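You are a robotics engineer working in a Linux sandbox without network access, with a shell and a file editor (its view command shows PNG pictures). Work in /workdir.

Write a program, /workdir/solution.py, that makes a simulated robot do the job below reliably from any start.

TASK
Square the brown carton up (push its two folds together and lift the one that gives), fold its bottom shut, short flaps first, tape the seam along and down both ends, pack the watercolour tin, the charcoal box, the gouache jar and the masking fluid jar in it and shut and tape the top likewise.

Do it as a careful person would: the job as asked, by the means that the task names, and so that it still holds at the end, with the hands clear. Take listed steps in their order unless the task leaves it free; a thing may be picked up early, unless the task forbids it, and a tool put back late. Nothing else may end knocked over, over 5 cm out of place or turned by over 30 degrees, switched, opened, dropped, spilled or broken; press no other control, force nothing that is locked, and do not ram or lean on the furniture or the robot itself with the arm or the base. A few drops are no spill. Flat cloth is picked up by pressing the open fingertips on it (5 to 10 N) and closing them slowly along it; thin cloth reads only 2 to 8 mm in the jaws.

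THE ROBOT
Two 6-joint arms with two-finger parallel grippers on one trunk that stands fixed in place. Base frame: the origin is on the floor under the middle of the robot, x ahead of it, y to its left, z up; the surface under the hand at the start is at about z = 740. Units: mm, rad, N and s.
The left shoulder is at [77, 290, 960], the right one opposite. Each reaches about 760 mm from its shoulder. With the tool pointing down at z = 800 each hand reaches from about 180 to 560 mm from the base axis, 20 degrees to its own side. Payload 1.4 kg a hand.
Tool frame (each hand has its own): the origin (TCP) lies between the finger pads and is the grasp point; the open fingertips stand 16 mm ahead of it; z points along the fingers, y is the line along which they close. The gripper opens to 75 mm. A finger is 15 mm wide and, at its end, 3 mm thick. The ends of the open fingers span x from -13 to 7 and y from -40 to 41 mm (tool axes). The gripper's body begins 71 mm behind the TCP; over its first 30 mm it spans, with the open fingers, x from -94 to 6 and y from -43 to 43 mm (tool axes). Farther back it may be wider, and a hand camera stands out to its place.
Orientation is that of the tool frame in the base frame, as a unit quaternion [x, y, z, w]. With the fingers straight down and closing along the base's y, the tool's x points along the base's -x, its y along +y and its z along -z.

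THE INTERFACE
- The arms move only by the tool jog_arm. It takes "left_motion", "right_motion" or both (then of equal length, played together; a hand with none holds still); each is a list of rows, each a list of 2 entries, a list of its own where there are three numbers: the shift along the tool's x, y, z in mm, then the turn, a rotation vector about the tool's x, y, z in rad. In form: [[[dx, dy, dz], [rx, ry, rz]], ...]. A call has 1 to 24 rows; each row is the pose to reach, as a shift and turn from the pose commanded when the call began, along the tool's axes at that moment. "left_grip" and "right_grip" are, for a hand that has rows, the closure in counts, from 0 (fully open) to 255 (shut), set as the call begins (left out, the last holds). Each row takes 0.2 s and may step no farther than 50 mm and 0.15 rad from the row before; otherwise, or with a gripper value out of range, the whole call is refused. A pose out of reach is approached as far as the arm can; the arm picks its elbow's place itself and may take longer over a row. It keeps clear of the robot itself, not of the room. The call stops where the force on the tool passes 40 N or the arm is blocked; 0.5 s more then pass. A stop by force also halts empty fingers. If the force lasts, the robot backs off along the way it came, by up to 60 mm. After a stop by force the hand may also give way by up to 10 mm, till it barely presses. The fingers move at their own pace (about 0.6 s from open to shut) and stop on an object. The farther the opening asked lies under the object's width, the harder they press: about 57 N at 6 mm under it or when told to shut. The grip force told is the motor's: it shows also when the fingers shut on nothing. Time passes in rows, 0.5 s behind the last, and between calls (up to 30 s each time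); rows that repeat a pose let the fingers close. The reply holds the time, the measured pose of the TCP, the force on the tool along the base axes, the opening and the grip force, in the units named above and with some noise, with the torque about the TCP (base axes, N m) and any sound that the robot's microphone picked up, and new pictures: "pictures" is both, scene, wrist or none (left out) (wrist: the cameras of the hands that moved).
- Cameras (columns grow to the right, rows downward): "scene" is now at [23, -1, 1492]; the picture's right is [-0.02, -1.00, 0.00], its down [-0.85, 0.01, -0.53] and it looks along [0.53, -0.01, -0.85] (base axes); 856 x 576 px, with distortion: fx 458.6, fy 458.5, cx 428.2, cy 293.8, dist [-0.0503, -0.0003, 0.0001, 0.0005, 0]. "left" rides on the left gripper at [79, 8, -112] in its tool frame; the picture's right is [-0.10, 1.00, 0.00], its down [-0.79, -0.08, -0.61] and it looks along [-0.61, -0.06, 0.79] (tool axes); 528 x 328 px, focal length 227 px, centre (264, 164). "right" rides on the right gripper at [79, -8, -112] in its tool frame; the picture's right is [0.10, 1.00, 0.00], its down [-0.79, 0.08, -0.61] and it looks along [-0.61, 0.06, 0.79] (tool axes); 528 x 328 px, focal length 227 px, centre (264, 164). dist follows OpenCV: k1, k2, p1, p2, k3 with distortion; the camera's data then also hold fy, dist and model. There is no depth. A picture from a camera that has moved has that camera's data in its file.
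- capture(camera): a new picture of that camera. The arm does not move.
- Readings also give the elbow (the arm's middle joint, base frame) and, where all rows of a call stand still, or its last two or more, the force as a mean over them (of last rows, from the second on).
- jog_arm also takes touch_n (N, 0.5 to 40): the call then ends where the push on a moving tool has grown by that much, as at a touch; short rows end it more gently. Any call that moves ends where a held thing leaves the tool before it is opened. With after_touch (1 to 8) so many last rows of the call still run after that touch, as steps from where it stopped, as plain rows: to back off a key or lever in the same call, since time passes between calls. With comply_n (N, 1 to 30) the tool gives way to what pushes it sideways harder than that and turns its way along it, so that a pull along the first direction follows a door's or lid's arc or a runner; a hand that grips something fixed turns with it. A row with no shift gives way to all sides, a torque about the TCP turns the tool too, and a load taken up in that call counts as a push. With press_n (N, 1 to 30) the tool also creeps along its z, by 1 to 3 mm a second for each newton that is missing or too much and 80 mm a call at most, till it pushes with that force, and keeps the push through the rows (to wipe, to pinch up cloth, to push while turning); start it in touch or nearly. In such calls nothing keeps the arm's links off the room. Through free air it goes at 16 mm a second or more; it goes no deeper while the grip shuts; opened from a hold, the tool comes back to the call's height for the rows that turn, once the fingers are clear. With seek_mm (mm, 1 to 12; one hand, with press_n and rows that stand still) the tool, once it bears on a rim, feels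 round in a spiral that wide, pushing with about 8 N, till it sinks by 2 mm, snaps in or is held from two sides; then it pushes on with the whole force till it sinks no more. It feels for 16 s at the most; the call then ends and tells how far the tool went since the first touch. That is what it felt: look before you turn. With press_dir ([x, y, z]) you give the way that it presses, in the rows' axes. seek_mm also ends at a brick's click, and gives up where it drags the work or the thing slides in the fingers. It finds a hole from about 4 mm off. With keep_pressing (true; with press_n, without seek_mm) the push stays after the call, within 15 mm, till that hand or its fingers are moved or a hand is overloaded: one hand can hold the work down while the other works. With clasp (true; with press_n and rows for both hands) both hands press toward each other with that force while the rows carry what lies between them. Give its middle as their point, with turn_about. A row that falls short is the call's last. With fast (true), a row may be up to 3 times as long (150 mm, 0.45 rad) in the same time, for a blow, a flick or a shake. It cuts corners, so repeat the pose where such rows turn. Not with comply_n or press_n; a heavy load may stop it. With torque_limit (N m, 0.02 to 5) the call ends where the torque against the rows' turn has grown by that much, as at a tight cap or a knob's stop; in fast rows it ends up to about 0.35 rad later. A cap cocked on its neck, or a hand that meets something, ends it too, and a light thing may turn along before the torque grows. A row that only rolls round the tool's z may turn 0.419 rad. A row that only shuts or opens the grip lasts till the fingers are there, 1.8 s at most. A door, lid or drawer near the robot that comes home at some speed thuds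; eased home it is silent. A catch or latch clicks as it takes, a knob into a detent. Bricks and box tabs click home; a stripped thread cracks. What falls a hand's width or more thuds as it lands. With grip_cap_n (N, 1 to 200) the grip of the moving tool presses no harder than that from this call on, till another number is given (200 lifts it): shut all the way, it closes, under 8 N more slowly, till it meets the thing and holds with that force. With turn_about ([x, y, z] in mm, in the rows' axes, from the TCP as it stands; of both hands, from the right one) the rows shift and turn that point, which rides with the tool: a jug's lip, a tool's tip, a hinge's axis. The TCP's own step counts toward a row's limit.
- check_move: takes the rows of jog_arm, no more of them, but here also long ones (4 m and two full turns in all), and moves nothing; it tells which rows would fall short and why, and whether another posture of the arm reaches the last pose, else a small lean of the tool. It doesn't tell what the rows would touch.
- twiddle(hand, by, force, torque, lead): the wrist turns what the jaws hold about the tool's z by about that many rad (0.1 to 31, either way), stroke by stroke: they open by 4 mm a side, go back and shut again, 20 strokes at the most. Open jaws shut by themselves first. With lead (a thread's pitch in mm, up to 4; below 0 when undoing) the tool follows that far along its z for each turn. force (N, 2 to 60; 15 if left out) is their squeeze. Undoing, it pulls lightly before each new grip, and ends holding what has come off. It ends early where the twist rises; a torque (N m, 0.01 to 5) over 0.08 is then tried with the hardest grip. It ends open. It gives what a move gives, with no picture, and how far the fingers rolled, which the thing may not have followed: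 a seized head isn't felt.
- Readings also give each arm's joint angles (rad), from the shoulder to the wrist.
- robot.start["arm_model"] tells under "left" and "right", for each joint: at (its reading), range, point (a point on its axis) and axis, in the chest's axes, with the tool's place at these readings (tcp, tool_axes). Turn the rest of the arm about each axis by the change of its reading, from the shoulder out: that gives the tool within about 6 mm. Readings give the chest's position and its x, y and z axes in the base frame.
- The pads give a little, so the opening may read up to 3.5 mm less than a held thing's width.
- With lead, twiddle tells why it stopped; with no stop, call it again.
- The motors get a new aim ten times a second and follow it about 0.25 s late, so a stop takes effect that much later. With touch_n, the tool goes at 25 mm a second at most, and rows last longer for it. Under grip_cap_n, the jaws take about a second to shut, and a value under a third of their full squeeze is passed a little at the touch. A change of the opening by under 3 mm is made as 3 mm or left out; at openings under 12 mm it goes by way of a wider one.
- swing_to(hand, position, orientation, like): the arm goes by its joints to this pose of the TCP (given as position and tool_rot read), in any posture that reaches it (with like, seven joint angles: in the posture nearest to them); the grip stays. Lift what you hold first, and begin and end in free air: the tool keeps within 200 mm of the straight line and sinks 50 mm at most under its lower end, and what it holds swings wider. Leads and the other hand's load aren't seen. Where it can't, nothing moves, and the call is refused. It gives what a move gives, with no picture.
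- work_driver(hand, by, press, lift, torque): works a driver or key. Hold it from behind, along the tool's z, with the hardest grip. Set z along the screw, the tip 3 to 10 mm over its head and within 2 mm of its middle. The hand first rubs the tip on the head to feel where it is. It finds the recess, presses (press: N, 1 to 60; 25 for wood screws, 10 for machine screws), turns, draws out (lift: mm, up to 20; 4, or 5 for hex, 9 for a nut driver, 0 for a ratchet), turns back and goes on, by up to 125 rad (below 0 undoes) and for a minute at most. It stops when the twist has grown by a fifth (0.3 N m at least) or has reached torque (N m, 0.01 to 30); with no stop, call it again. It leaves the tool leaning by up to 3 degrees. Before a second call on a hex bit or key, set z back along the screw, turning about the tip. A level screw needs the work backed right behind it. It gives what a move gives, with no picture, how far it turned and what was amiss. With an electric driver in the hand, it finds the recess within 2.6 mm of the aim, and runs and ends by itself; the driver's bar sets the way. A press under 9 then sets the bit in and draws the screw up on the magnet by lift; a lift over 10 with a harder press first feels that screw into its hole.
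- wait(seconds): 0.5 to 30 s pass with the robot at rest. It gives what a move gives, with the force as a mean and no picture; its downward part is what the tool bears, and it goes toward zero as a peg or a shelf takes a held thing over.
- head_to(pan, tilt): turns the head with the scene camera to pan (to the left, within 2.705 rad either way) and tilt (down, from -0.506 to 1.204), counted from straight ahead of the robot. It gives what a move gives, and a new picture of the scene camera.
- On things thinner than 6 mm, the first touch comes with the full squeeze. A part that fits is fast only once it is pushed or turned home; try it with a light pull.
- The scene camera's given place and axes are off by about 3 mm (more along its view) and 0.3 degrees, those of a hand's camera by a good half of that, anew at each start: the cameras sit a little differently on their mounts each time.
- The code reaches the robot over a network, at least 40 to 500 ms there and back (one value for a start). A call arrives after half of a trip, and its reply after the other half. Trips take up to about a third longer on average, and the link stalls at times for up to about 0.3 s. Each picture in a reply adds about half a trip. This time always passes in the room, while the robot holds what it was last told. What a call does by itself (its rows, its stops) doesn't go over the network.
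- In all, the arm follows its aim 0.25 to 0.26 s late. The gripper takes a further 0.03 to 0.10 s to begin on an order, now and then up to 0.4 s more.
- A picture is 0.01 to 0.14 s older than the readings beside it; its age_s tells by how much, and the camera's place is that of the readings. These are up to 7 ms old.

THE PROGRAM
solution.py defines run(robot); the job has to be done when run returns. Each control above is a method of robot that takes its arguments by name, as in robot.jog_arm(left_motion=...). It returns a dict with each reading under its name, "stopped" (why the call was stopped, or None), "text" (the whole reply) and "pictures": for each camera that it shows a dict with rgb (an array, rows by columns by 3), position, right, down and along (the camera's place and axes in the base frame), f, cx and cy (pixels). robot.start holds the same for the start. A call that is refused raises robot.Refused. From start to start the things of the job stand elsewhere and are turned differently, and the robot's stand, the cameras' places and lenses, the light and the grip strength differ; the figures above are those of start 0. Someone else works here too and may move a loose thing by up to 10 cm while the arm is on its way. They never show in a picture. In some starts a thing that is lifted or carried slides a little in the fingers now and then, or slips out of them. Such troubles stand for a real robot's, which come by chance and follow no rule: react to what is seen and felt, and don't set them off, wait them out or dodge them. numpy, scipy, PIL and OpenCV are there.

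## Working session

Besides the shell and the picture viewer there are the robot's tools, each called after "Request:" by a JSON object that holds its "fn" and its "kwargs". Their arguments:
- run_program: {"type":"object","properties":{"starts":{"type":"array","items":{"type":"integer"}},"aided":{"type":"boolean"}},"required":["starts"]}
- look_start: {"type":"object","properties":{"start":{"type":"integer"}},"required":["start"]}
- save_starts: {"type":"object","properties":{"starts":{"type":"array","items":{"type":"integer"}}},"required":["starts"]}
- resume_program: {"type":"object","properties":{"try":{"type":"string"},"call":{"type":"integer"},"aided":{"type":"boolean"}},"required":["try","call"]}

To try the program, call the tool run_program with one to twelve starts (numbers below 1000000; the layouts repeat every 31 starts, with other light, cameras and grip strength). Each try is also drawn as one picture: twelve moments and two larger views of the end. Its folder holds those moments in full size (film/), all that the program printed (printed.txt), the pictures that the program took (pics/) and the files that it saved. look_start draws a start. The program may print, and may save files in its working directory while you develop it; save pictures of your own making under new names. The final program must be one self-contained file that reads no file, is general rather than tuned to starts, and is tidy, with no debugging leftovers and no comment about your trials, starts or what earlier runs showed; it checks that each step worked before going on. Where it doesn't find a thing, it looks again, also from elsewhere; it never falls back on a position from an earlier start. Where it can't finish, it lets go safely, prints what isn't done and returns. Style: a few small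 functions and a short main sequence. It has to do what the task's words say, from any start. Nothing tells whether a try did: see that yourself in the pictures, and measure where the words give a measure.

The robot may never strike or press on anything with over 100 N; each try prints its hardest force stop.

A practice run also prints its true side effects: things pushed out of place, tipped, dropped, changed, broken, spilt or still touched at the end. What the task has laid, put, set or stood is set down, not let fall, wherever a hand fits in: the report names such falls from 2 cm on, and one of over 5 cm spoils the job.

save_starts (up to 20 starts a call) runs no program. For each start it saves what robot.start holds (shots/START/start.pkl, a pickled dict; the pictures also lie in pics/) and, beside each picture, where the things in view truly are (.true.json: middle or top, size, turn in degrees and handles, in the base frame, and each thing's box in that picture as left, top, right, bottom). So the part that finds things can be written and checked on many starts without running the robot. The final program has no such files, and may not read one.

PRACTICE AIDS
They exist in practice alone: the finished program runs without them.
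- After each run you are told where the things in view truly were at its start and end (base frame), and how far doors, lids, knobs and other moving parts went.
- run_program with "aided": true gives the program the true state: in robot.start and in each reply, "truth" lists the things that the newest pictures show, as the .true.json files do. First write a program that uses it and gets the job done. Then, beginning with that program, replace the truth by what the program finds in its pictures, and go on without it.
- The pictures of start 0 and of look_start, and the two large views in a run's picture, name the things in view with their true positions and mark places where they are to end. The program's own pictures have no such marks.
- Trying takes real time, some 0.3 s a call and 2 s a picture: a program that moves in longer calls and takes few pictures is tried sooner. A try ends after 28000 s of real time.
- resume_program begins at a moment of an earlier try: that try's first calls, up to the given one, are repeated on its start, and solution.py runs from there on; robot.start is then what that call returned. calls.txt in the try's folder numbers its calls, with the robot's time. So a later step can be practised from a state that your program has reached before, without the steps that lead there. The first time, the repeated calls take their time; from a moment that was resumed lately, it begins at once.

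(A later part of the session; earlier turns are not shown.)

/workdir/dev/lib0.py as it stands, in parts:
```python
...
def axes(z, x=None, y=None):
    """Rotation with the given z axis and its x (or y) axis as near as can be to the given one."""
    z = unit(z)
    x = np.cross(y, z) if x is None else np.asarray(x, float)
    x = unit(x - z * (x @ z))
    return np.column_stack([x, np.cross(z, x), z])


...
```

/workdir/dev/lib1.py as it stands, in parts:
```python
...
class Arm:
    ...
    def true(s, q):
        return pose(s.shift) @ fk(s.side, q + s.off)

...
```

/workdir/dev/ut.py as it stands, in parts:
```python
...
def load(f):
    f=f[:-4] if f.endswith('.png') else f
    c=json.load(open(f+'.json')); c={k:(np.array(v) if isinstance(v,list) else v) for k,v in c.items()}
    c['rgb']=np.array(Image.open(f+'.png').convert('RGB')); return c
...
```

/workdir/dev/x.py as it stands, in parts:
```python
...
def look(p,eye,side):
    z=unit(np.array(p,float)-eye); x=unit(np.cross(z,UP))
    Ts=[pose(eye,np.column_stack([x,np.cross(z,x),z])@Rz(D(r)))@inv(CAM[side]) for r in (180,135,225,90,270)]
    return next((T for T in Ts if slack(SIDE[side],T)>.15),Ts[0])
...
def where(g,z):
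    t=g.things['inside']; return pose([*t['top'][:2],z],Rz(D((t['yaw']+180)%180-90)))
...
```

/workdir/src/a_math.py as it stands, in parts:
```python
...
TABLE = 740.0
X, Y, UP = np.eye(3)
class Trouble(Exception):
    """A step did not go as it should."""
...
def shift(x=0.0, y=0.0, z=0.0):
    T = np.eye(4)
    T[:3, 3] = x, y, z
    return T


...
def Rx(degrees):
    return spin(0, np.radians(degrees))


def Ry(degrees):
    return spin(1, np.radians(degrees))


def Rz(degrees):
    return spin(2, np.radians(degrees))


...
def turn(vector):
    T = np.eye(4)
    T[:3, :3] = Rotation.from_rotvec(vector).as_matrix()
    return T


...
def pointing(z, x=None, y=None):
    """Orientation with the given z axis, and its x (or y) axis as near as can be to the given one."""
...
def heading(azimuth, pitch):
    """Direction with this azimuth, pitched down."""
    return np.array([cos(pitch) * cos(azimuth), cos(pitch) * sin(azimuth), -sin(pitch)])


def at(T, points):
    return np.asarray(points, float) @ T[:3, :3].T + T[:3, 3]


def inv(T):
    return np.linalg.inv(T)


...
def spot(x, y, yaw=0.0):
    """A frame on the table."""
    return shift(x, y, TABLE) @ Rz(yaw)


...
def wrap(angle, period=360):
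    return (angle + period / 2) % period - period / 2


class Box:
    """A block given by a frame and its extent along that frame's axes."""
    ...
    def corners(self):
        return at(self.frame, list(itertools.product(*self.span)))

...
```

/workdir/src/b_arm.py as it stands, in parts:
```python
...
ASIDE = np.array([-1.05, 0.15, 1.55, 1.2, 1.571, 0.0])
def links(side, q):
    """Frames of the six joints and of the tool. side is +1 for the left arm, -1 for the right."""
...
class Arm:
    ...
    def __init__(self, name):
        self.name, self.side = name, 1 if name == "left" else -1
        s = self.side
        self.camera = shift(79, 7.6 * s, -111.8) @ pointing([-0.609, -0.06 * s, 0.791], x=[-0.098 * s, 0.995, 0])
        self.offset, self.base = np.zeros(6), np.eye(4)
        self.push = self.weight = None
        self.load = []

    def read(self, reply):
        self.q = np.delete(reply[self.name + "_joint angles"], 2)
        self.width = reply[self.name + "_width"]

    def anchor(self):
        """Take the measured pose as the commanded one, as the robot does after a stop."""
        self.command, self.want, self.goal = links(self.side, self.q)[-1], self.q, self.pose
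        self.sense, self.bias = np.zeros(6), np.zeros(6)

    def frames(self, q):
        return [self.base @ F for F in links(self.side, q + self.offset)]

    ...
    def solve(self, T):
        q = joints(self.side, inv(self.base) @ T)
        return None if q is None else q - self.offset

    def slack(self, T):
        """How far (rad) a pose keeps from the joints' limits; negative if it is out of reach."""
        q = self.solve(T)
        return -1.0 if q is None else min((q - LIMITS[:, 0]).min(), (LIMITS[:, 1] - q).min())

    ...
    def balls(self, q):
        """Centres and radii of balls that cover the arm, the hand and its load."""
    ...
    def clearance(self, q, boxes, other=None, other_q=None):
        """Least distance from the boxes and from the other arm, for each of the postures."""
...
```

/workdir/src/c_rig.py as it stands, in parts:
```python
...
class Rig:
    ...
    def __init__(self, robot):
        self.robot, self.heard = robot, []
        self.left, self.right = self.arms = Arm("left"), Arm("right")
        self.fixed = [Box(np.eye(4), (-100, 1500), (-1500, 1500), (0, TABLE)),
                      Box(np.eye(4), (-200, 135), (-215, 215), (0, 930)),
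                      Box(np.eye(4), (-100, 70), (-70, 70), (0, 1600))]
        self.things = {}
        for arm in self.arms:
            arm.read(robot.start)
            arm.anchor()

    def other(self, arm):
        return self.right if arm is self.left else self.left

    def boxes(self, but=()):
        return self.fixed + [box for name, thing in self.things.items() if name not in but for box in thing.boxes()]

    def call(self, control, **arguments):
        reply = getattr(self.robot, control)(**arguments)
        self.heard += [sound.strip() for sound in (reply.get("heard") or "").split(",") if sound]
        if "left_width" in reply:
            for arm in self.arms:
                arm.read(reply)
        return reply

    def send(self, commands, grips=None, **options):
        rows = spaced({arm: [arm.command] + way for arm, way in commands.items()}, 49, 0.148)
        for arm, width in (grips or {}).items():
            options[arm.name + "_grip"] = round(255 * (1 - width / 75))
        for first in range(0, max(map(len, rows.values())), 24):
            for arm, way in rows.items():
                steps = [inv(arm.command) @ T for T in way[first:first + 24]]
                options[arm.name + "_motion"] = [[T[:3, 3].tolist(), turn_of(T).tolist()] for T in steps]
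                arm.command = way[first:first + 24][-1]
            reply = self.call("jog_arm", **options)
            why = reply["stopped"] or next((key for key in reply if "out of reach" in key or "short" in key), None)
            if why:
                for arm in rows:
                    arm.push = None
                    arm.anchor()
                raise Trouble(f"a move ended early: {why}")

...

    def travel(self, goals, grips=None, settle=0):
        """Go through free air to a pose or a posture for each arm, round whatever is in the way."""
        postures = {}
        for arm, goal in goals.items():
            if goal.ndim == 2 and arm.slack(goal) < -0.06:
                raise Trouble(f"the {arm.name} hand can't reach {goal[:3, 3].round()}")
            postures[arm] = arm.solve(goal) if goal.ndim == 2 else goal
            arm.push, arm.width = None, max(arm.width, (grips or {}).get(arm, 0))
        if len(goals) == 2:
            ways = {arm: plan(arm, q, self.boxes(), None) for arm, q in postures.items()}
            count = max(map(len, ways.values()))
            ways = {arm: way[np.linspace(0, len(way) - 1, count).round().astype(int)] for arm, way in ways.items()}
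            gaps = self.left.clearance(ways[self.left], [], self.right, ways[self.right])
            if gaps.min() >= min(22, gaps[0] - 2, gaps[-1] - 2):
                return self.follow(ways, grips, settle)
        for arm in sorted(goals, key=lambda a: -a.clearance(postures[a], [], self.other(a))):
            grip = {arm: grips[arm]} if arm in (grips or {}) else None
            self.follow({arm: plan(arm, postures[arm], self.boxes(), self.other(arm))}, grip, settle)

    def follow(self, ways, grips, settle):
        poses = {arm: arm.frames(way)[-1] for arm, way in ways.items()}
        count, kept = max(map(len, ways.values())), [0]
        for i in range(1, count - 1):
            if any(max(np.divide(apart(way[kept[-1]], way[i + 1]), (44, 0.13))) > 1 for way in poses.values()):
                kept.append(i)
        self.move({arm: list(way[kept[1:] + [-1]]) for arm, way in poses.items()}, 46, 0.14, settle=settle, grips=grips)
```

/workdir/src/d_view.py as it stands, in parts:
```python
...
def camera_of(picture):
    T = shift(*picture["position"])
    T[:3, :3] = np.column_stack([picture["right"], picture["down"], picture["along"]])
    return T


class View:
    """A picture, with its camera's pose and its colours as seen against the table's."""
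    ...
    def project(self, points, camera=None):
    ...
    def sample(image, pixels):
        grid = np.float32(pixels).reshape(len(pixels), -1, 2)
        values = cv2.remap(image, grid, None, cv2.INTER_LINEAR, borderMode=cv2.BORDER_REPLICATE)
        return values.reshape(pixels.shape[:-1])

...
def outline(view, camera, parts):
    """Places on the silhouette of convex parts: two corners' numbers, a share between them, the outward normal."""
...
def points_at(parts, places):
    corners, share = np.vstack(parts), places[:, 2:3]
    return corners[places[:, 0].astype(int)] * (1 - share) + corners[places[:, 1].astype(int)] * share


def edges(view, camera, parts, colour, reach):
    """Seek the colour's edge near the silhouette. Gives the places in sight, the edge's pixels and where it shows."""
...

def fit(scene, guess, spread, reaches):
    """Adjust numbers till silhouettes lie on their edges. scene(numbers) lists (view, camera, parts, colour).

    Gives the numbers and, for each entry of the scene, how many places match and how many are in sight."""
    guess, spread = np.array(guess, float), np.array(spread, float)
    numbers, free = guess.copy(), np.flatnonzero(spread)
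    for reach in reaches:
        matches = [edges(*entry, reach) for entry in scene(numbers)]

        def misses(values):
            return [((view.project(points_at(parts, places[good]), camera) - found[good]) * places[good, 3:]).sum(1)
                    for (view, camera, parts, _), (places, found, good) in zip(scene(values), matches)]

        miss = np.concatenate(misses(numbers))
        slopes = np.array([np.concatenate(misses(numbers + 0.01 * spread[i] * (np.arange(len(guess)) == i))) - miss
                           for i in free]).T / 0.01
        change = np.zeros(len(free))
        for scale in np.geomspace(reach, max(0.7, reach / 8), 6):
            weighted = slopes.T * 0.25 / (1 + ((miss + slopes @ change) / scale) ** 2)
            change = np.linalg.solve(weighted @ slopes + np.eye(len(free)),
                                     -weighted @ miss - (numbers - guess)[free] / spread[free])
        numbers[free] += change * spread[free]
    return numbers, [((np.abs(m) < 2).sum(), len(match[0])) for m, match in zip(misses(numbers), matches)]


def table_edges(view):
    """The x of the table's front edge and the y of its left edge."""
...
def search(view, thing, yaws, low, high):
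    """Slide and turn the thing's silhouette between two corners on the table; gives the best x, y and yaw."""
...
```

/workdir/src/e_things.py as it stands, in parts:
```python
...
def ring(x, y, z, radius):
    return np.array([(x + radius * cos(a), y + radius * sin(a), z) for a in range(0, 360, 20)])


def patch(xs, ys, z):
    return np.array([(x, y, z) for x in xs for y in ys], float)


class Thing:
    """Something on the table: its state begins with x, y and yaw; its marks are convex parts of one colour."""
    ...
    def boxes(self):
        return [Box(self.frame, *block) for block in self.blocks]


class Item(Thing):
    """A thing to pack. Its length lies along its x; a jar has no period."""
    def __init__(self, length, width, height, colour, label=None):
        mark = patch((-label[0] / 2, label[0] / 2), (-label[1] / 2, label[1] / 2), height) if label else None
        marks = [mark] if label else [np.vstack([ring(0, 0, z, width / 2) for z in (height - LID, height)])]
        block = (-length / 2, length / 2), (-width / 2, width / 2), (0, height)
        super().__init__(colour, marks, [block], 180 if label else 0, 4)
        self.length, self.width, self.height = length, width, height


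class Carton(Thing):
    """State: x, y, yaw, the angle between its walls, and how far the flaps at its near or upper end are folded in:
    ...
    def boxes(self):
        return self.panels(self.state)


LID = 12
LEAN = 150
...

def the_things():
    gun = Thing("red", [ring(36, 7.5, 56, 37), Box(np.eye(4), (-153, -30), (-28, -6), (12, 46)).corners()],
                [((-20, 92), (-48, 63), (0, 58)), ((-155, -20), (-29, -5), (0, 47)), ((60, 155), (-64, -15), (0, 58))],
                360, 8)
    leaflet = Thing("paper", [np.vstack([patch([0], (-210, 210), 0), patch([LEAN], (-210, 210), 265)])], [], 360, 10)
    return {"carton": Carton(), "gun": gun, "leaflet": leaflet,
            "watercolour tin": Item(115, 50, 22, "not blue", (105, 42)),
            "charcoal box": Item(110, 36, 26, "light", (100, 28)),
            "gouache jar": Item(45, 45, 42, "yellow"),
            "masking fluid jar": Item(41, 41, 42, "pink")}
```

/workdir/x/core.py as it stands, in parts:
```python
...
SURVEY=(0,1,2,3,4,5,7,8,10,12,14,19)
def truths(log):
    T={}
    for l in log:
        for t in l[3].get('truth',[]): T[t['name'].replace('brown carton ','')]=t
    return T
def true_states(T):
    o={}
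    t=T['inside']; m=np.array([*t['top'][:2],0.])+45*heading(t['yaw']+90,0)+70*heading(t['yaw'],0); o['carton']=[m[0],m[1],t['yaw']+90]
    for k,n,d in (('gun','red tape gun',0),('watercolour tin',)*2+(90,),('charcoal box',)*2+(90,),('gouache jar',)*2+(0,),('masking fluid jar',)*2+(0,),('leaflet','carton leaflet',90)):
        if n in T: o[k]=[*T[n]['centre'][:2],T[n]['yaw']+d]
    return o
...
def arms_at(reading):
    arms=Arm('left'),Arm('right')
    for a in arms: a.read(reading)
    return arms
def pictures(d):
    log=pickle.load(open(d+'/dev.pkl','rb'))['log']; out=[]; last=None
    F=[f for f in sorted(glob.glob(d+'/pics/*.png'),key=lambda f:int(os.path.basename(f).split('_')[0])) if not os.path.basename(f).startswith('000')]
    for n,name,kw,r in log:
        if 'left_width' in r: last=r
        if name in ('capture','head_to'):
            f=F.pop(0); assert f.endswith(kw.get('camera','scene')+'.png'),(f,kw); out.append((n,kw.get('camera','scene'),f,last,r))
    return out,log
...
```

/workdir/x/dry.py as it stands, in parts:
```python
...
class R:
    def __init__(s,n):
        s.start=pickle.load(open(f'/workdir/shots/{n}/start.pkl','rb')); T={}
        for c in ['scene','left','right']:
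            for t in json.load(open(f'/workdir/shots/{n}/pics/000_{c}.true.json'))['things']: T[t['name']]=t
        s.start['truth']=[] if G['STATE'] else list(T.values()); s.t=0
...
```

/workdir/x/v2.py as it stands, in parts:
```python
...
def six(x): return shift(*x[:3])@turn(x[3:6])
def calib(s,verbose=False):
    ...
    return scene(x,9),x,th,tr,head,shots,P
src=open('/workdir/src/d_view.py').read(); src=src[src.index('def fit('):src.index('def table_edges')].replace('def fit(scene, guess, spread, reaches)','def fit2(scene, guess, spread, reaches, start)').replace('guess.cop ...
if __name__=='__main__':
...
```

View /workdir/x/a.png

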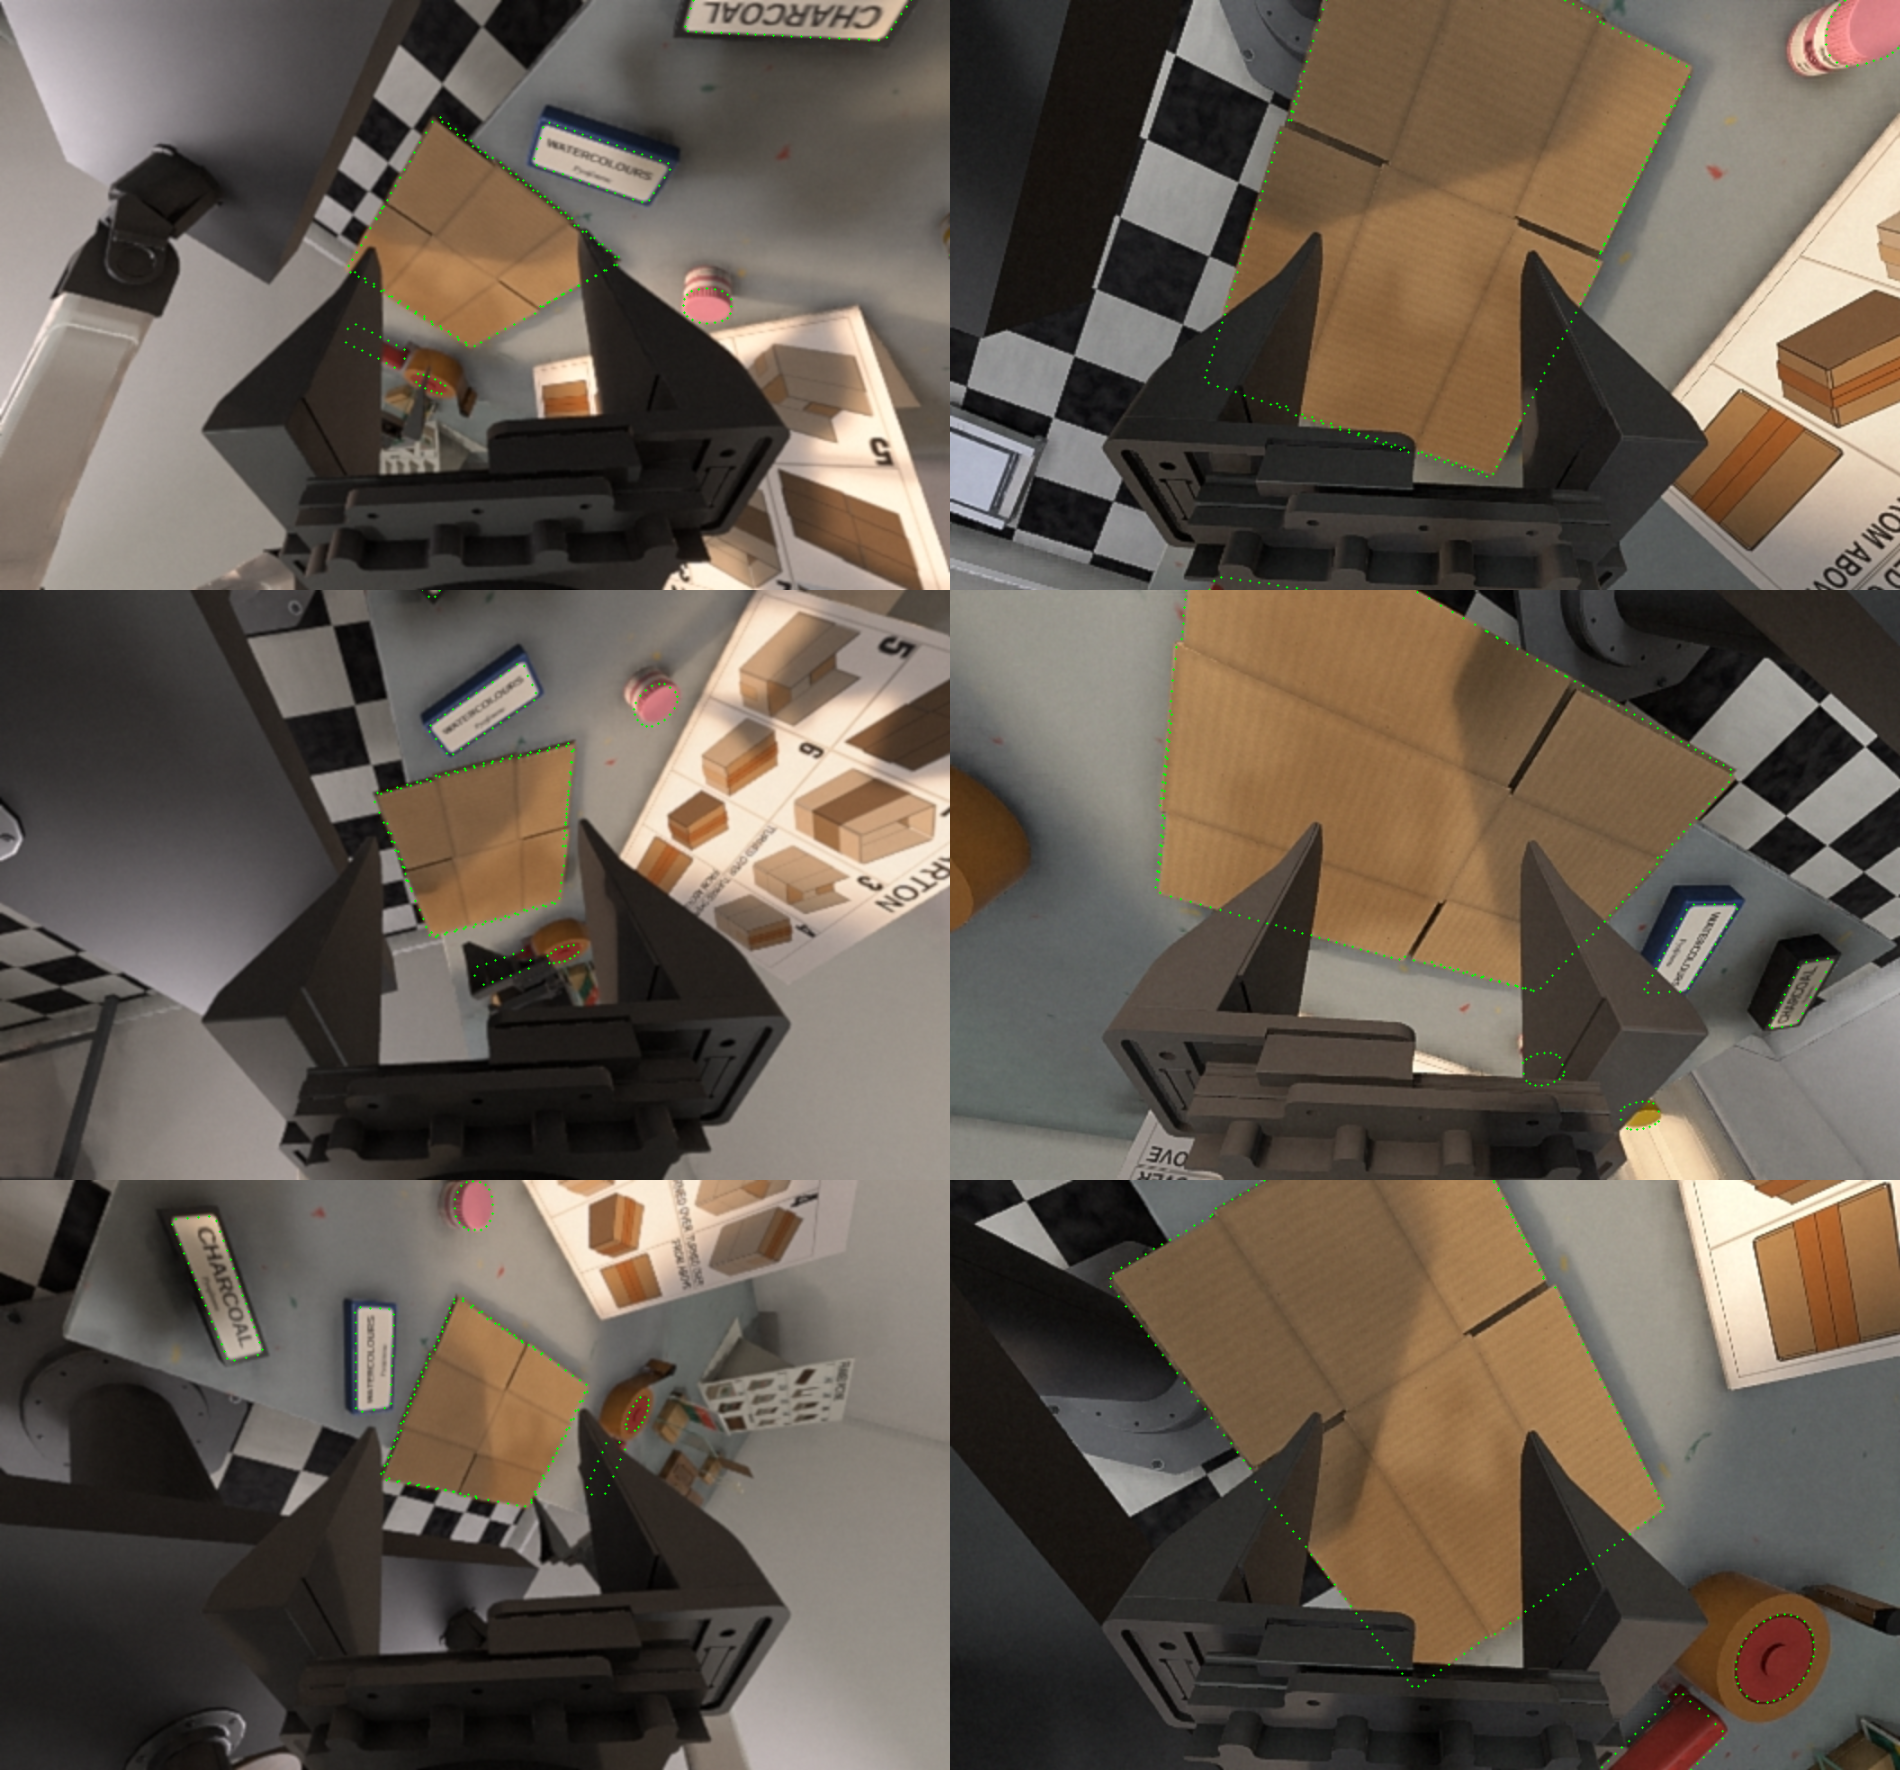

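```bash
cd /workdir/x; cat > v3.py <<'E'
from v2 import *
def grav(side,q):
    F=links(side,q); g=np.array([0,0,-9.81]); axes=[-side*UP,Y,Y,Y,side*UP,-side*X]
    m=[(1,at(F[1],[0,0,132]),1.2),(2,at(F[2],[122,0,50]),1.0),(3,at(F[3],[40,0,40]),.5),(4,at(F[4],[0,0,0]),.4),(5,at(F[6],[-25,0,-100]),.8)]
    return np.array([sum(F[i][:3,:3]@axes[i]@np.cross(p-F[i][:3,3],g*w) for k,p,w in m if k>=i) for i in range(6)])/1000
names='f2 f3 f4 f5 f6 p2 p3 p4 p5 p6 tinL tinW chL chW lid1 r1 lid2 r2 hubx huby hubz hubr hx0 hx1 hy0 hy1 hz0 hz1 board L hl hs'.split()
S0=np.array([0]*10+[105,42,100,28,12,22.5,12,20.5,36,7.5,56,37,-153,-30,-28,-6,12,46,3.6,200,0,0.])
SS=np.array([.004,.004,.02,.02,.02]+[.006]*5+[3]*18+[1,2,0,0.])
def shapes(th,S):
    d=dict(zip(names,S))
    th['watercolour tin'].marks=[patch((-d['tinL']/2,d['tinL']/2),(-d['tinW']/2,d['tinW']/2),22)]
    th['charcoal box'].marks=[patch((-d['chL']/2,d['chL']/2),(-d['chW']/2,d['chW']/2),26)]
    for k,i in (('gouache jar','1'),('masking fluid jar','2')): th[k].marks=[np.vstack([ring(0,0,z,d['r'+i]) for z in (42-d['lid'+i],42)])]
    th['gun'].marks=[ring(d['hubx'],d['huby'],d['hubz'],d['hubr']),Box(np.eye(4),(d['hx0'],d['hx1']),(d['hy0'],d['hy1']),(d['hz0'],d['hz1'])).corners()]
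    th['carton'].BOARD=d['board']; th['carton'].LENGTH=d['L']
D={}
for s in SURVEY:
    sc,x,th,tr,head,shots,P=calib(s)
    x0=np.r_[np.zeros(36),np.concatenate([[*tr[k][:2],x[38+3*i]+wrap(tr[k][2]-x[38+3*i],th[k].period or 360)*bool(th[k].period)] for i,k in enumerate(th)])]
    D[s]=[x,x0,th,head,[(v,a,m,grav(a.side,a.q)) for v,a,m in shots]]
arm=[.03]*6+[10,7,4]+[1.5]*3+[.003]*3
sp=np.r_[[3,3,4,.005,.005,.005],arm,arm,[.6,.6,.3]*6]
def scene(s,x,S):
    _,_,th,head,shots=D[s]; shapes(th,S)
    cams=[(head,head.camera@six(x[:6]))]
    for v,a,mount,g in shots:
        y=x[6:21] if a.side==1 else x[21:36]
        dq=y[:6]+np.r_[0,S[:5]]*g+np.r_[0,S[5:10]]*np.tanh(g/[1,.3,.2,.1,.1,.03])
        cams.append((v,shift(*y[6:9])@links(a.side,a.q+dq)[-1]@mount@six(y[9:])))
    parts=[t.parts(np.r_[x[36+3*i:39+3*i],t.state[3:]]) for i,t in enumerate(th.values())]
    return [(v,c,p,t.colour) for v,c in cams for p,t in zip(parts,th.values())]
for mode in (0,1,2):
  ss=SS.copy(); S=S0.copy() if mode==0 else S
  if mode<2: ss[5:10]=0
  if mode<1: ss[:5]=0
  for it in range(3):
    H=np.eye(len(S)); b=-(S-S0)/np.where(ss,ss,1); keep={}; allm=[]
    for s in SURVEY:
        x,x0=D[s][:2]; M=[edges(*e,4) for e in scene(s,x,S)]
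        f=lambda x,S: np.concatenate([((v.project(points_at(p,pl[g]),c)-fo[g])*pl[g,3:]).sum(1) for (v,c,p,_),(pl,fo,g) in zip(scene(s,x,S),M)])
        m=f(x,S); allm.append(m)
        A=np.array([f(x+.01*sp*e,S)-m for e in np.eye(len(x))]).T/.01; B=np.array([f(x,S+.01*ss*e)-m for e in np.eye(len(S))]).T/.01
        w=.25/(1+m**2); Hi=np.linalg.inv(A.T*w@A+np.eye(len(x))); C=A.T*w@B; ga=-A.T*w@m-(x-x0)/sp
        H+=B.T*w@B-C.T@Hi@C; b+=-B.T*w@m-C.T@Hi@ga; keep[s]=Hi,C,ga
    d=np.linalg.solve(H,b); S=S+d*ss
    for s,(Hi,C,ga) in keep.items(): D[s][0]=D[s][0]+Hi@(ga-C@d)*sp
  m=np.concatenate(allm); print(mode,'n',len(m),'mean|m|',np.abs(m).mean().round(3),'cost',np.log1p(m*m).sum().round())
  print('   ',' '.join(f'{k}={v*(1000 if i<10 else 1):.1f}' for i,(k,v) in enumerate(zip(names,S))))
for s in SURVEY:
    x=D[s][0]; print(s,'head',x[:3].round(1),(x[3:6]*1e3).round(),*[f'off {(y[:6]*1e3).round()} base {y[6:9].round(1)}' for y in (x[6:21],x[21:36])])
print(grav(1,np.array([.5,.3,1.5,1.3,1.57,0])))
E
python3 v3.py | tail -20
```

```text
19 2s | car  -1.0 -4.9 -0.0 1827/1938 | gun  -0.8 -3.4  1.4 181/229 | wat  -1.1 -3.6 -0.7 271/325 | cha  -0.2 -3.7  0.4 87/107 | gou   1.1 -4.4  0.0 140/151 | mas   3.1 -4.9  0.0 36/63
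0 n 32541 mean|m| 0.631 cost 12732.0
    f2=0.0 f3=0.0 f4=0.0 f5=0.0 f6=0.0 p2=0.0 p3=0.0 p4=0.0 p5=0.0 p6=0.0 tinL=104.8 tinW=39.6 chL=100.2 chW=28.5 lid1=13.1 r1=21.3 lid2=13.8 r2=21.3 hubx=36.2 huby=9.7 hubz=53.0 hubr=36.1 hx0=-151.3 hx1=-24.0 hy0=-26.6 hy1=-8.2 hz0=11.7 hz1=43.0 board=2.5 L=199.3 hl=0.0 hs=0.0
1 n 32935 mean|m| 0.605 cost 12202.0
    f2=0.9 f3=0.6 f4=6.4 f5=9.7 f6=23.9 p2=0.0 p3=0.0 p4=0.0 p5=0.0 p6=0.0 tinL=104.7 tinW=39.3 chL=100.0 chW=28.5 lid1=13.3 r1=21.3 lid2=14.2 r2=21.3 hubx=36.4 huby=9.2 hubz=52.0 hubr=36.1 hx0=-151.3 hx1=-23.8 hy0=-27.1 hy1=-8.4 hz0=11.2 hz1=41.9 board=2.3 L=199.6 hl=0.0 hs=0.0
2 n 32987 mean|m| 0.587 cost 11723.0
    f2=0.9 f3=0.3 f4=4.4 f5=-2.3 f6=-9.2 p2=-6.7 p3=6.0 p4=2.6 p5=2.7 p6=2.9 tinL=104.7 tinW=39.3 chL=100.0 chW=28.5 lid1=13.3 r1=21.3 lid2=14.2 r2=21.3 hubx=36.3 huby=9.1 hubz=51.9 hubr=36.1 hx0=-151.4 hx1=-23.9 hy0=-27.3 hy1=-8.5 hz0=11.1 hz1=41.7 board=2.2 L=199.8 hl=0.0 hs=0.0
0 head [-1.2 -1.2  5. ] [ 1. -4.  0.] off [-11.  -7.   3. -59. -29. -25.] base [-12.8  -1.9   2.8] off [-20.  -8.  10. -29. -23.   3.] base [-2.9  1.6  1.3]
1 head [1.2 1.7 6. ] [-4. -3.  4.] off [ -4. -14.  11.  14.  33.  -9.] base [ 4.4 -6.6 -1. ] off [  6. -18.  -3.  10.  30.  35.] base [ 1.8  0.2 -5.5]
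2 head [-0.9  0.9  2.8] [-1. -1.  2.] off [-16.  -1.  -8.  43. -26.  -8.] base [ 7.4 -1.8 -4.9] off [  3.   4.  -4. -11.  11. -41.] base [ 0.8  0.8 -0.1]
3 head [-1.1  0.4  1.2] [-0. -1.  5.] off [-3. -1. -5. 59. -2. 14.] base [13.9  2.2 -0.1] off [ 21.  -6.  16. -16.  27.  35.] base [ 6.4 -4.   1.3]
4 head [-0.6 -1.2 -4.5] [ 4.  2. -2.] off [-16.  -4.  13.  17. -19. -24.] base [ 5.8 -5.8  0.6] off [ 3. -7.  5. 18. -3. 79.] base [ 7.7 -6.4 -0.5]
5 head [-1.4 -2.4 -2.5] [ 3. -2. -4.] off [-10.  -7. -12.  -6. -23. -48.] base [-5.7 -2.5 -5.4] off [ -9.  -1.  10.  44. -29.  84.] base [18.5 -6.  -1.7]
7 head [1.2 0.6 4.4] [-4. -1. -0.] off [  1. -11.  10.  -8.  20. -20.] base [ 2.2 -5.9  2.9] off [ 11.  -9.   8. -32. -15. -63.] base [-1.4 -3.9 -1.5]
8 head [-0.2  0.2 -3.1] [-4.  1.  6.] off [  8. -12.   9.  19.  44.  45.] base [ 5.4 -5.4  0.8] off [ -4. -15.  22.   1.  -4. -72.] base [10.4  1.5  0.8]
10 head [-0.4 -0.7  4.5] [ 0. -2. -3.] off [ -9.   6.   4. -45.   9. -32.] base [-9.1 -4.7  4.3] off [-14.  -3.  -4. -61. -57.  12.] base [-10.6  -6.2  -0.7]
12 head [ 0.4 -1.1 -0.8] [ 1.  2. -2.] off [  -8.   -0.    1.  -34.    6. -104.] base [ -6.3 -10.2   1.8] off [ -8.  -9.  18.  74. -15. -67.] base [26.9 -0.6 -3. ]
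14 head [ 0.6 -0.8 -1. ] [-1.  2.  3.] off [  1. -14.  14. -30.  28.  -9.] base [-6.2 -6.6  2.9] off [  5. -12.  21.  51.   8. -46.] base [20.8  0.6 -0.8]
19 head [-1.8 -2.3 -3.9] [ 4. -2.  1.] off [-13.   2.   8. -59. -17.  36.] base [-12.    0.5   8.3] off [ -4. -10.   3.  35.  -2.   4.] base [11.8  0.1 -3.8]
[ 0.   8.1  5.6  0.1  0.  -0. ]
```

```bash
cd /workdir/src
python3 - <<'E'
s=open('e_things.py').read()
s=s.replace("ring(0, 0, z, width / 2) for z in (height - LID, height)","ring(0, 0, z, 21.3) for z in (height - 13.5, height)")
s=s[:s.index("LID = 12")]+'''def the_things():
    handle = Box(np.eye(4), (-151, -24), (-27, -8.5), (11.5, 42.5))
    gun = Thing("red", [ring(36.3, 9.3, 52.5, 36), handle.corners()],
                [((-20, 92), (-46, 64), (0, 58)), ((-153, -20), (-29, -6), (0, 46)), ((60, 155), (-64, -15), (0, 58))],
                360, 8)
    return {"carton": Carton(), "tape gun": gun,
            "watercolour tin": Item(115, 50, 22, "not blue", (105, 39.5)),
            "charcoal box": Item(110, 36, 26, "light", (100, 28.5)),
            "gouache jar": Item(45, 45, 42, "yellow"),
            "masking fluid jar": Item(41, 41, 42, "pink")}


ITEMS = "watercolour tin", "charcoal box", "gouache jar", "masking fluid jar"


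'''
open('e_things.py','w').write(s)
s=open('d_view.py').read()
s=s.replace("def fit(scene, guess, spread, reaches):","def fit(scene, guess, spread, reaches, start=None):").replace("numbers, free = guess.copy(),","numbers, free = np.array(guess if start is None else start),")
open('d_view.py','w').write(s)
s=open('b_arm.py').read()
s=s.replace('''        s = self.side
        self.camera = shift(79, 7.6 * s, -111.8) @ pointing([-0.609, -0.06 * s, 0.791], x=[-0.098 * s, 0.995, 0])
        self.offset, self.base = np.zeros(6), np.eye(4)
        self.push = self.weight = None
''','''        self.offset, self.base = np.zeros(6), np.eye(4)
        self.camera = self.tint = self.push = self.weight = None
''')
open('b_arm.py','w').write(s)
s=open('c_rig.py').read()
s=s.replace('''        self.things = {}
        for arm in self.arms:
            arm.read(robot.start)
            arm.anchor()
''','''        self.things, self.head, self.tint = the_things(), np.eye(4), None
        self.front = self.left_edge = None
        self.known = set()
        for arm in self.arms:
            arm.read(robot.start)
            arm.anchor()
            arm.camera = inv(arm.pose) @ camera_of(robot.start["pictures"][arm.name])

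    @property
    def carton(self):
        return self.things["carton"]
''')
s=s.replace("[box for name, thing in self.things.items() if name not in but for box in thing.boxes()]","[box for name in sorted(self.known - set(but)) for box in self.things[name].boxes()]")
s=s.replace('''    def send(self,''','''    def look(self, arm=None):
        """A view from a hand's camera, or from the head's."""
        name = arm.name if arm else "scene"
        picture = self.call("capture", camera=name)["pictures"][name]
        camera = arm.pose @ arm.camera if arm else camera_of(picture) @ self.head
        view = View(picture, camera, self.arms, (arm or self).tint)
        (arm or self).tint = view.tint
        return view

    def send(self,''')
open('c_rig.py','w').write(s)
E
cat > f_find.py <<'E'
# ---------------------------------------------------------------- finding things

def match(views, thing, guess, spread):
    """Fit a thing to the views; gives its state and the share of its outline that matches."""
    state, counts = fit(lambda x: [(view, view.camera, thing.parts(x), thing.colour) for view in views],
                        guess, spread, (12, 8, 5, 3, 3))
    matched, seen = np.sum(counts, 0)
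    whole = len(outline(views[0], views[0].camera, thing.parts(state)))
    return state, matched / max(seen, 0.4 * whole, 8)


def sight(rig, name, views, spread=None, reach=130):
    """Update a thing from the views: where it should be, or else within reach of there."""
    thing = rig.things[name]
    spread = thing.spread if spread is None else spread
    state, share = match(views, thing, thing.state, spread) if name in rig.known else (None, 0)
    if share < 0.8 and reach:
        low = np.maximum(thing.state[:2] - reach, (rig.front, -760))
        high = np.minimum(thing.state[:2] + reach, (rig.front + 470, rig.left_edge - 10))
        yaws = thing.state[2] + (np.arange(-thing.period / 2, thing.period / 2, 4) if thing.period else np.zeros(1))
        guess = np.r_[search(views[0], thing, yaws, low, high), thing.state[3:]]
        state, share = max((state, share), match(views, thing, guess, spread), key=lambda result: result[1])
    if share < 0.62:
        return False
    thing.state = state
    rig.known.add(name)
    return True


def find(rig, name, spread=None):
    """Look for a thing: from the head, then with the arms out of the way, then from the hands."""
    if not sight(rig, name, [rig.look()], spread):
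        rig.travel({arm: ASIDE for arm in rig.arms})
        if not sight(rig, name, [rig.look()], spread, reach=600):
            middle = np.r_[rig.things[name].state[:2], TABLE]
            for arm in rig.arms:
                for posture in outlooks(rig, arm, middle, 2):
                    rig.travel({arm: posture})
                    if sight(rig, name, [rig.look(arm)], spread, reach=300):
                        return rig.things[name]
                rig.travel({arm: ASIDE})
            raise Trouble(f"the {name} can't be found")
    return rig.things[name]


def outlooks(rig, arm, middle, count):
    """Postures, as unlike as can be, in which the hand's camera looks at a point from its own side."""
    random, found = np.random.default_rng(1), []
    for distance in np.linspace(270, 720, 2500):
        way = heading(random.uniform(-110, 30) * arm.side, random.uniform(35, 88))
        eye = shift(*(middle - way * distance)) @ pointing(way, x=np.cross(UP, way))
        T = eye @ Rz(random.uniform(-100, 100)) @ Rx(-8) @ inv(arm.camera)
        if arm.slack(T) > 0.2 and 850 < T[2, 3] < 1080:
            found.append(arm.solve(T))
    found = np.array(found)
    centres, radii = arm.balls(found)
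    own_side = (arm.side * (centres[..., 1] - np.clip(middle[1], -120, 0)) - radii).min(-1) > 15
    found = found[own_side & (arm.clearance(found, rig.boxes()) > 45)][:90]
    chosen = list(found[:1])
    while 0 < len(chosen) < count:
        chosen.append(found[np.linalg.norm(found[:, None] - chosen, axis=2).min(1).argmax()])
    order = [arm.q]
    while chosen:
        order.append(chosen.pop(int(np.linalg.norm(chosen - order[-1], axis=1).argmin())))
    return order[1:]


def face_carton(view, carton):
    """Turn the flat carton's frame so that its +y points to the fold next to the slits in its upper side."""
    def brightness(y):
        strips = [[(x, y + dy, 11) for x in (-105, -90, -75, -60, 60, 75, 90, 105)] for dy in range(-8, 9)]
        return view.sample(view.colours["light"], view.project(at(carton.frame, strips))).mean(1).min()

    carton.state[2] = wrap(carton.state[2] + 180 * (brightness(-33) < brightness(33)))


def survey(rig):
    """Find the table, the leaflet that stands on it, and the things of the job."""
    rig.travel({arm: ASIDE for arm in rig.arms})
    rig.call("head_to", pan=-0.08, tilt=1.0)
    view = rig.look()
    rig.front, rig.left_edge = table_edges(view)
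    leaflet = Thing("paper", [np.vstack([patch([0], (-210, 210), 0), patch([150], (-210, 210), 265)])], [], 360, 10)
    leaflet.state[:2] = rig.front + 400, -200
    sheet = spot(*search(view, leaflet, np.arange(-24, 25, 2), (rig.front + 300, -450), (rig.front + 520, 0)))
    rig.fixed.append(Box(sheet @ Ry(29.5), (-4, 200), (-215, 215), (-10, 310)))
    rig.things["tape gun"].state[1] = -500
    for name in rig.things:
        if not sight(rig, name, [view], reach=450):
            find(rig, name)
    face_carton(view, rig.carton)
    rig.fixed.append(Box(np.eye(4), (rig.front, 1200), (-1500, rig.things["tape gun"].state[1] - 165), (0, 930)))
    return view


def calibrate(rig, head_view):
    """Fit the arms' joint offsets and the cameras' mounts to views of the things from many postures."""
    middle, shots = np.r_[rig.carton.state[:2], TABLE], []
    for postures in zip(*(outlooks(rig, arm, middle, 6) for arm in rig.arms)):
        rig.travel(dict(zip(rig.arms, postures)), hold=4)
        shots += [(rig.look(arm), arm, arm.q) for arm in rig.arms]
    things = list(rig.things.values())

    def nudge(x):
        return shift(*x[:3]) @ turn(x[3:])

    def own(x, arm):
        return np.split(x[6:21] if arm is rig.left else x[21:36], (6, 9))

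    def scene(x, count):
        cameras = [(head_view, head_view.camera @ nudge(x[:6]))]
        for view, arm, q in shots:
            offset, base, mount = own(x, arm)
            cameras.append((view, shift(*base) @ links(arm.side, q + offset)[-1] @ arm.camera @ nudge(mount)))
        parts = [thing.parts(np.r_[x[36 + 3 * i:39 + 3 * i], thing.state[3:]]) for i, thing in enumerate(things[:count])]
        return [(view, camera, p, thing.colour) for view, camera in cameras for p, thing in zip(parts, things)]

    arm_spread = [0.012, 0.012, 0.015, 0.04, 0.03, 0.05, 10, 4, 3] + [1.5] * 3 + [0.003] * 3
    guess = np.concatenate([np.zeros(36)] + [thing.state[:3] for thing in things])
    spread = np.concatenate([[3, 3, 4] + [0.005] * 3, arm_spread, arm_spread] + [thing.spread[:3] for thing in things])
    x, _ = fit(lambda x: scene(x, 1), guess, spread * (np.arange(len(guess)) < 39), (40, 28, 18, 10, 6))
    x, counts = fit(lambda x: scene(x, len(things)), guess, spread, (8, 5, 3, 3), x)
    matched, seen = np.sum(counts[::len(things)], 0)
    if matched < 0.8 * seen:
        raise Trouble("the views of the hands and the head don't agree")
    rig.head = rig.head @ nudge(x[:6])
    for arm in rig.arms:
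        arm.offset, base, mount = own(x, arm)
        arm.base, arm.camera = shift(*base), arm.camera @ nudge(mount)
        arm.goal = arm.frames(arm.want)[-1]
    for i, thing in enumerate(things):
        thing.state[:3] = x[36 + 3 * i:39 + 3 * i]


E
python3 - <<'E'
s=open('c_rig.py').read()
s=s.replace("def travel(self, goals, grips=None, settle=0):","def travel(self, goals, grips=None, **options):").replace("self.follow(ways, grips, settle)","self.follow(ways, grips=grips, **options)").replace("self.other(arm))}, grip, settle)","self.other(arm))}, grips=grip, **options)").replace("def follow(self, ways, grips, settle):","def follow(self, ways, **options):").replace("46, 0.14, settle=settle, grips=grips)","46, 0.14, **options)")
open('c_rig.py','w').write(s)
E
cd ../x; cat > lay.py <<'E'
# true layouts of all 31 starts (edges/leaflet/gun from pictures or truth where known)
from core import *
L={}
for n in range(31):
    st=pickle.load(open(f'/workdir/shots/{n}/start.pkl','rb')); T={}
    for c in ['scene','left','right']:
        for t in json.load(open(f'/workdir/shots/{n}/pics/000_{c}.true.json'))['things']: T[t['name'].replace('brown carton ','')]=t
    e=None
    if n in SURVEY:
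        P,T2=survey(n); T.update(T2); v=View(P[0][1],camera_of(P[0][1]),arms_at(P[0][2])); e=table_edges(v)
    else:
        pic=st['pictures']['scene']; v=View(pic,camera_of(pic),arms_at(st)); e=table_edges(v)
    L[n]=tr=true_states(T); tr['edges']=e
    print(n,*[k[:3]+' '+','.join('%d'%x for x in v) for k,v in tr.items()],sep=' | ')
pickle.dump(L,open('lay.pkl','wb'))
E
python3 lay.py
```

```text
0 | car 454,-136,-84 | gun 466,-516,10 | wat 321,81,-89 | cha 435,134,202 | gou 561,47,-111 | mas 572,207,158 | edg 242,248
1 | car 394,-122,-7 | gun 504,-489,9 | wat 436,133,180 | cha 624,222,116 | gou 421,218,131 | mas 577,105,-72 | lea 750,-93,-9 | edg 248,306
2 | car 394,-246,10 | gun 490,-571,4 | wat 353,107,-11 | cha 234,125,-70 | gou 441,2,-25 | mas 558,134,-84 | lea 669,-222,2 | edg 198,200
3 | car 339,-307,4 | gun 447,-619,10 | wat 335,-62,27 | cha 326,83,220 | gou 553,99,163 | mas 517,-80,-9 | lea 686,-213,-6 | edg 204,150
4 | car 482,-300,0 | gun 516,-616,10 | wat 411,2,228 | cha 556,-67,133 | gou 544,108,-131 | mas 659,-42,-160 | lea 816,-300,0 | edg 292,152
5 | car 395,-332,10 | gun 445,-637,3 | wat 323,24,181 | cha 575,43,-88 | gou 368,-81,-96 | mas 270,-90,74 | lea 712,-334,-5 | edg 192,148
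6 | car 455,-228,1 | gun 561,-521,2 | wat 308,27,-1 | cha 456,169,148 | gou 461,6,9 | mas 666,88,-138 | lea 707,-201,3 | edg 248,68
7 | car 378,-305,-8 | gun 460,-658,21 | wat 401,-51,27 | cha 334,54,191 | gou 620,69,-119 | mas 539,11,151 | lea 812,-292,3 | edg 246,152
8 | car 511,-243,-62 | gun 535,-634,8 | wat 426,-52,6 | cha 491,69,-56 | gou 673,-51,-110 | mas 639,26,14 | lea 864,-353,4 | edg 352,152
9 | car 501,-183,-22 | gun 475,-470,10 | wat 431,147,-15 | cha 539,268,180 | gou 560,110,-83 | mas 566,188,133 | edg 298,308
10 | car 414,-182,16 | gun 492,-508,10 | wat 441,97,-12 | cha 318,196,123 | gou 550,72,-10 | mas 614,151,-50 | lea 714,-178,-1 | edg 242,304
11 | car 472,-158,-2 | gun 553,-535,26 | wat 730,126,241 | cha 436,66,6 | gou 687,-66,105 | mas 565,178,-84 | edg 342,264
12 | car 409,-241,-2 | gun 433,-561,19 | wat 381,26,-41 | cha 267,147,146 | gou 531,53,-160 | mas 541,134,-109 | lea 754,-155,3 | edg 194,204
13 | car 382,-250,0 | gun 416,-566,10 | wat 296,-10,168 | cha 373,98,-50 | gou 426,-14,150 | mas 534,46,-113 | lea 716,-250,0 | edg 198,200
14 | car 433,-243,-10 | gun 612,-511,-3 | wat 433,68,-64 | cha 562,-16,176 | gou 547,183,-3 | mas 469,185,176 | lea 801,-158,-5 | edg 296,256
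15 | car 423,-284,12 | gun 461,-617,-3 | wat 237,-94,77 | cha 342,39,-41 | gou 430,-64,8 | mas 493,40,-122 | lea 727,-287,-16 | edg 196,64
16 | car 518,-249,18 | wat 490,-14,185 | cha 480,101,-56 | gou 584,68,-14 | mas 687,111,-32 | edg 348,206
17 | car 359,-244,-8 | gun 483,-509,15 | wat 335,19,82 | cha 338,126,2 | gou 551,-5,-170 | mas 501,92,-116 | edg 242,220
18 | car 491,-277,-19 | wat 519,40,233 | cha 413,44,93 | gou 636,61,46 | mas 615,139,103 | edg 342,202
19 | car 483,-168,4 | gun 408,-454,0 | wat 357,89,238 | cha 297,224,-21 | gou 463,161,-18 | mas 540,230,96 | lea 738,-195,10 | edg 192,296
20 | car 432,-300,0 | wat 477,-48,168 | cha 352,55,89 | gou 583,-108,179 | mas 314,-47,114 | edg 312,112
21 | car 505,-183,-4 | gun 486,-451,28 | wat 463,86,-14 | cha 330,95,104 | gou 623,57,-134 | mas 468,174,-171 | edg 254,312
22 | car 505,-328,-9 | wat 430,-40,200 | cha 424,65,166 | gou 679,-34,64 | mas 593,-72,43 | edg 348,154
23 | car 495,-225,-19 | wat 421,26,-14 | cha 434,170,2 | gou 537,68,-62 | mas 549,199,154 | edg 350,256
24 | car 454,-216,15 | wat 519,96,52 | cha 362,94,66 | gou 458,201,18 | mas 695,24,-28 | edg 302,254
25 | car 414,-229,15 | wat 325,141,12 | cha 499,56,196 | gou 550,205,-135 | mas 625,161,7 | lea 696,-210,-4 | edg 248,254
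26 | car 483,-152,-31 | gun 444,-459,1 | wat 426,112,145 | cha 302,169,-74 | gou 584,148,-58 | mas 407,220,148 | edg 244,308
27 | car 500,-97,-9 | wat 401,261,142 | cha 662,229,-9 | gou 543,241,-160 | mas 499,330,160 | edg 434,352
28 | car 332,-114,-23 | wat 405,167,-20 | cha 283,213,-66 | gou 521,62,105 | mas 554,147,13 | lea 698,-127,-6 | edg 200,300
29 | car 465,-193,35 | wat 379,74,71 | cha 500,85,21 | gou 505,186,-91 | mas 422,186,106 | edg 302,256
30 | car 532,-271,-16 | wat 428,28,86 | cha 635,84,197 | gou 531,120,71 | mas 642,-19,-164 | edg 344,200
```

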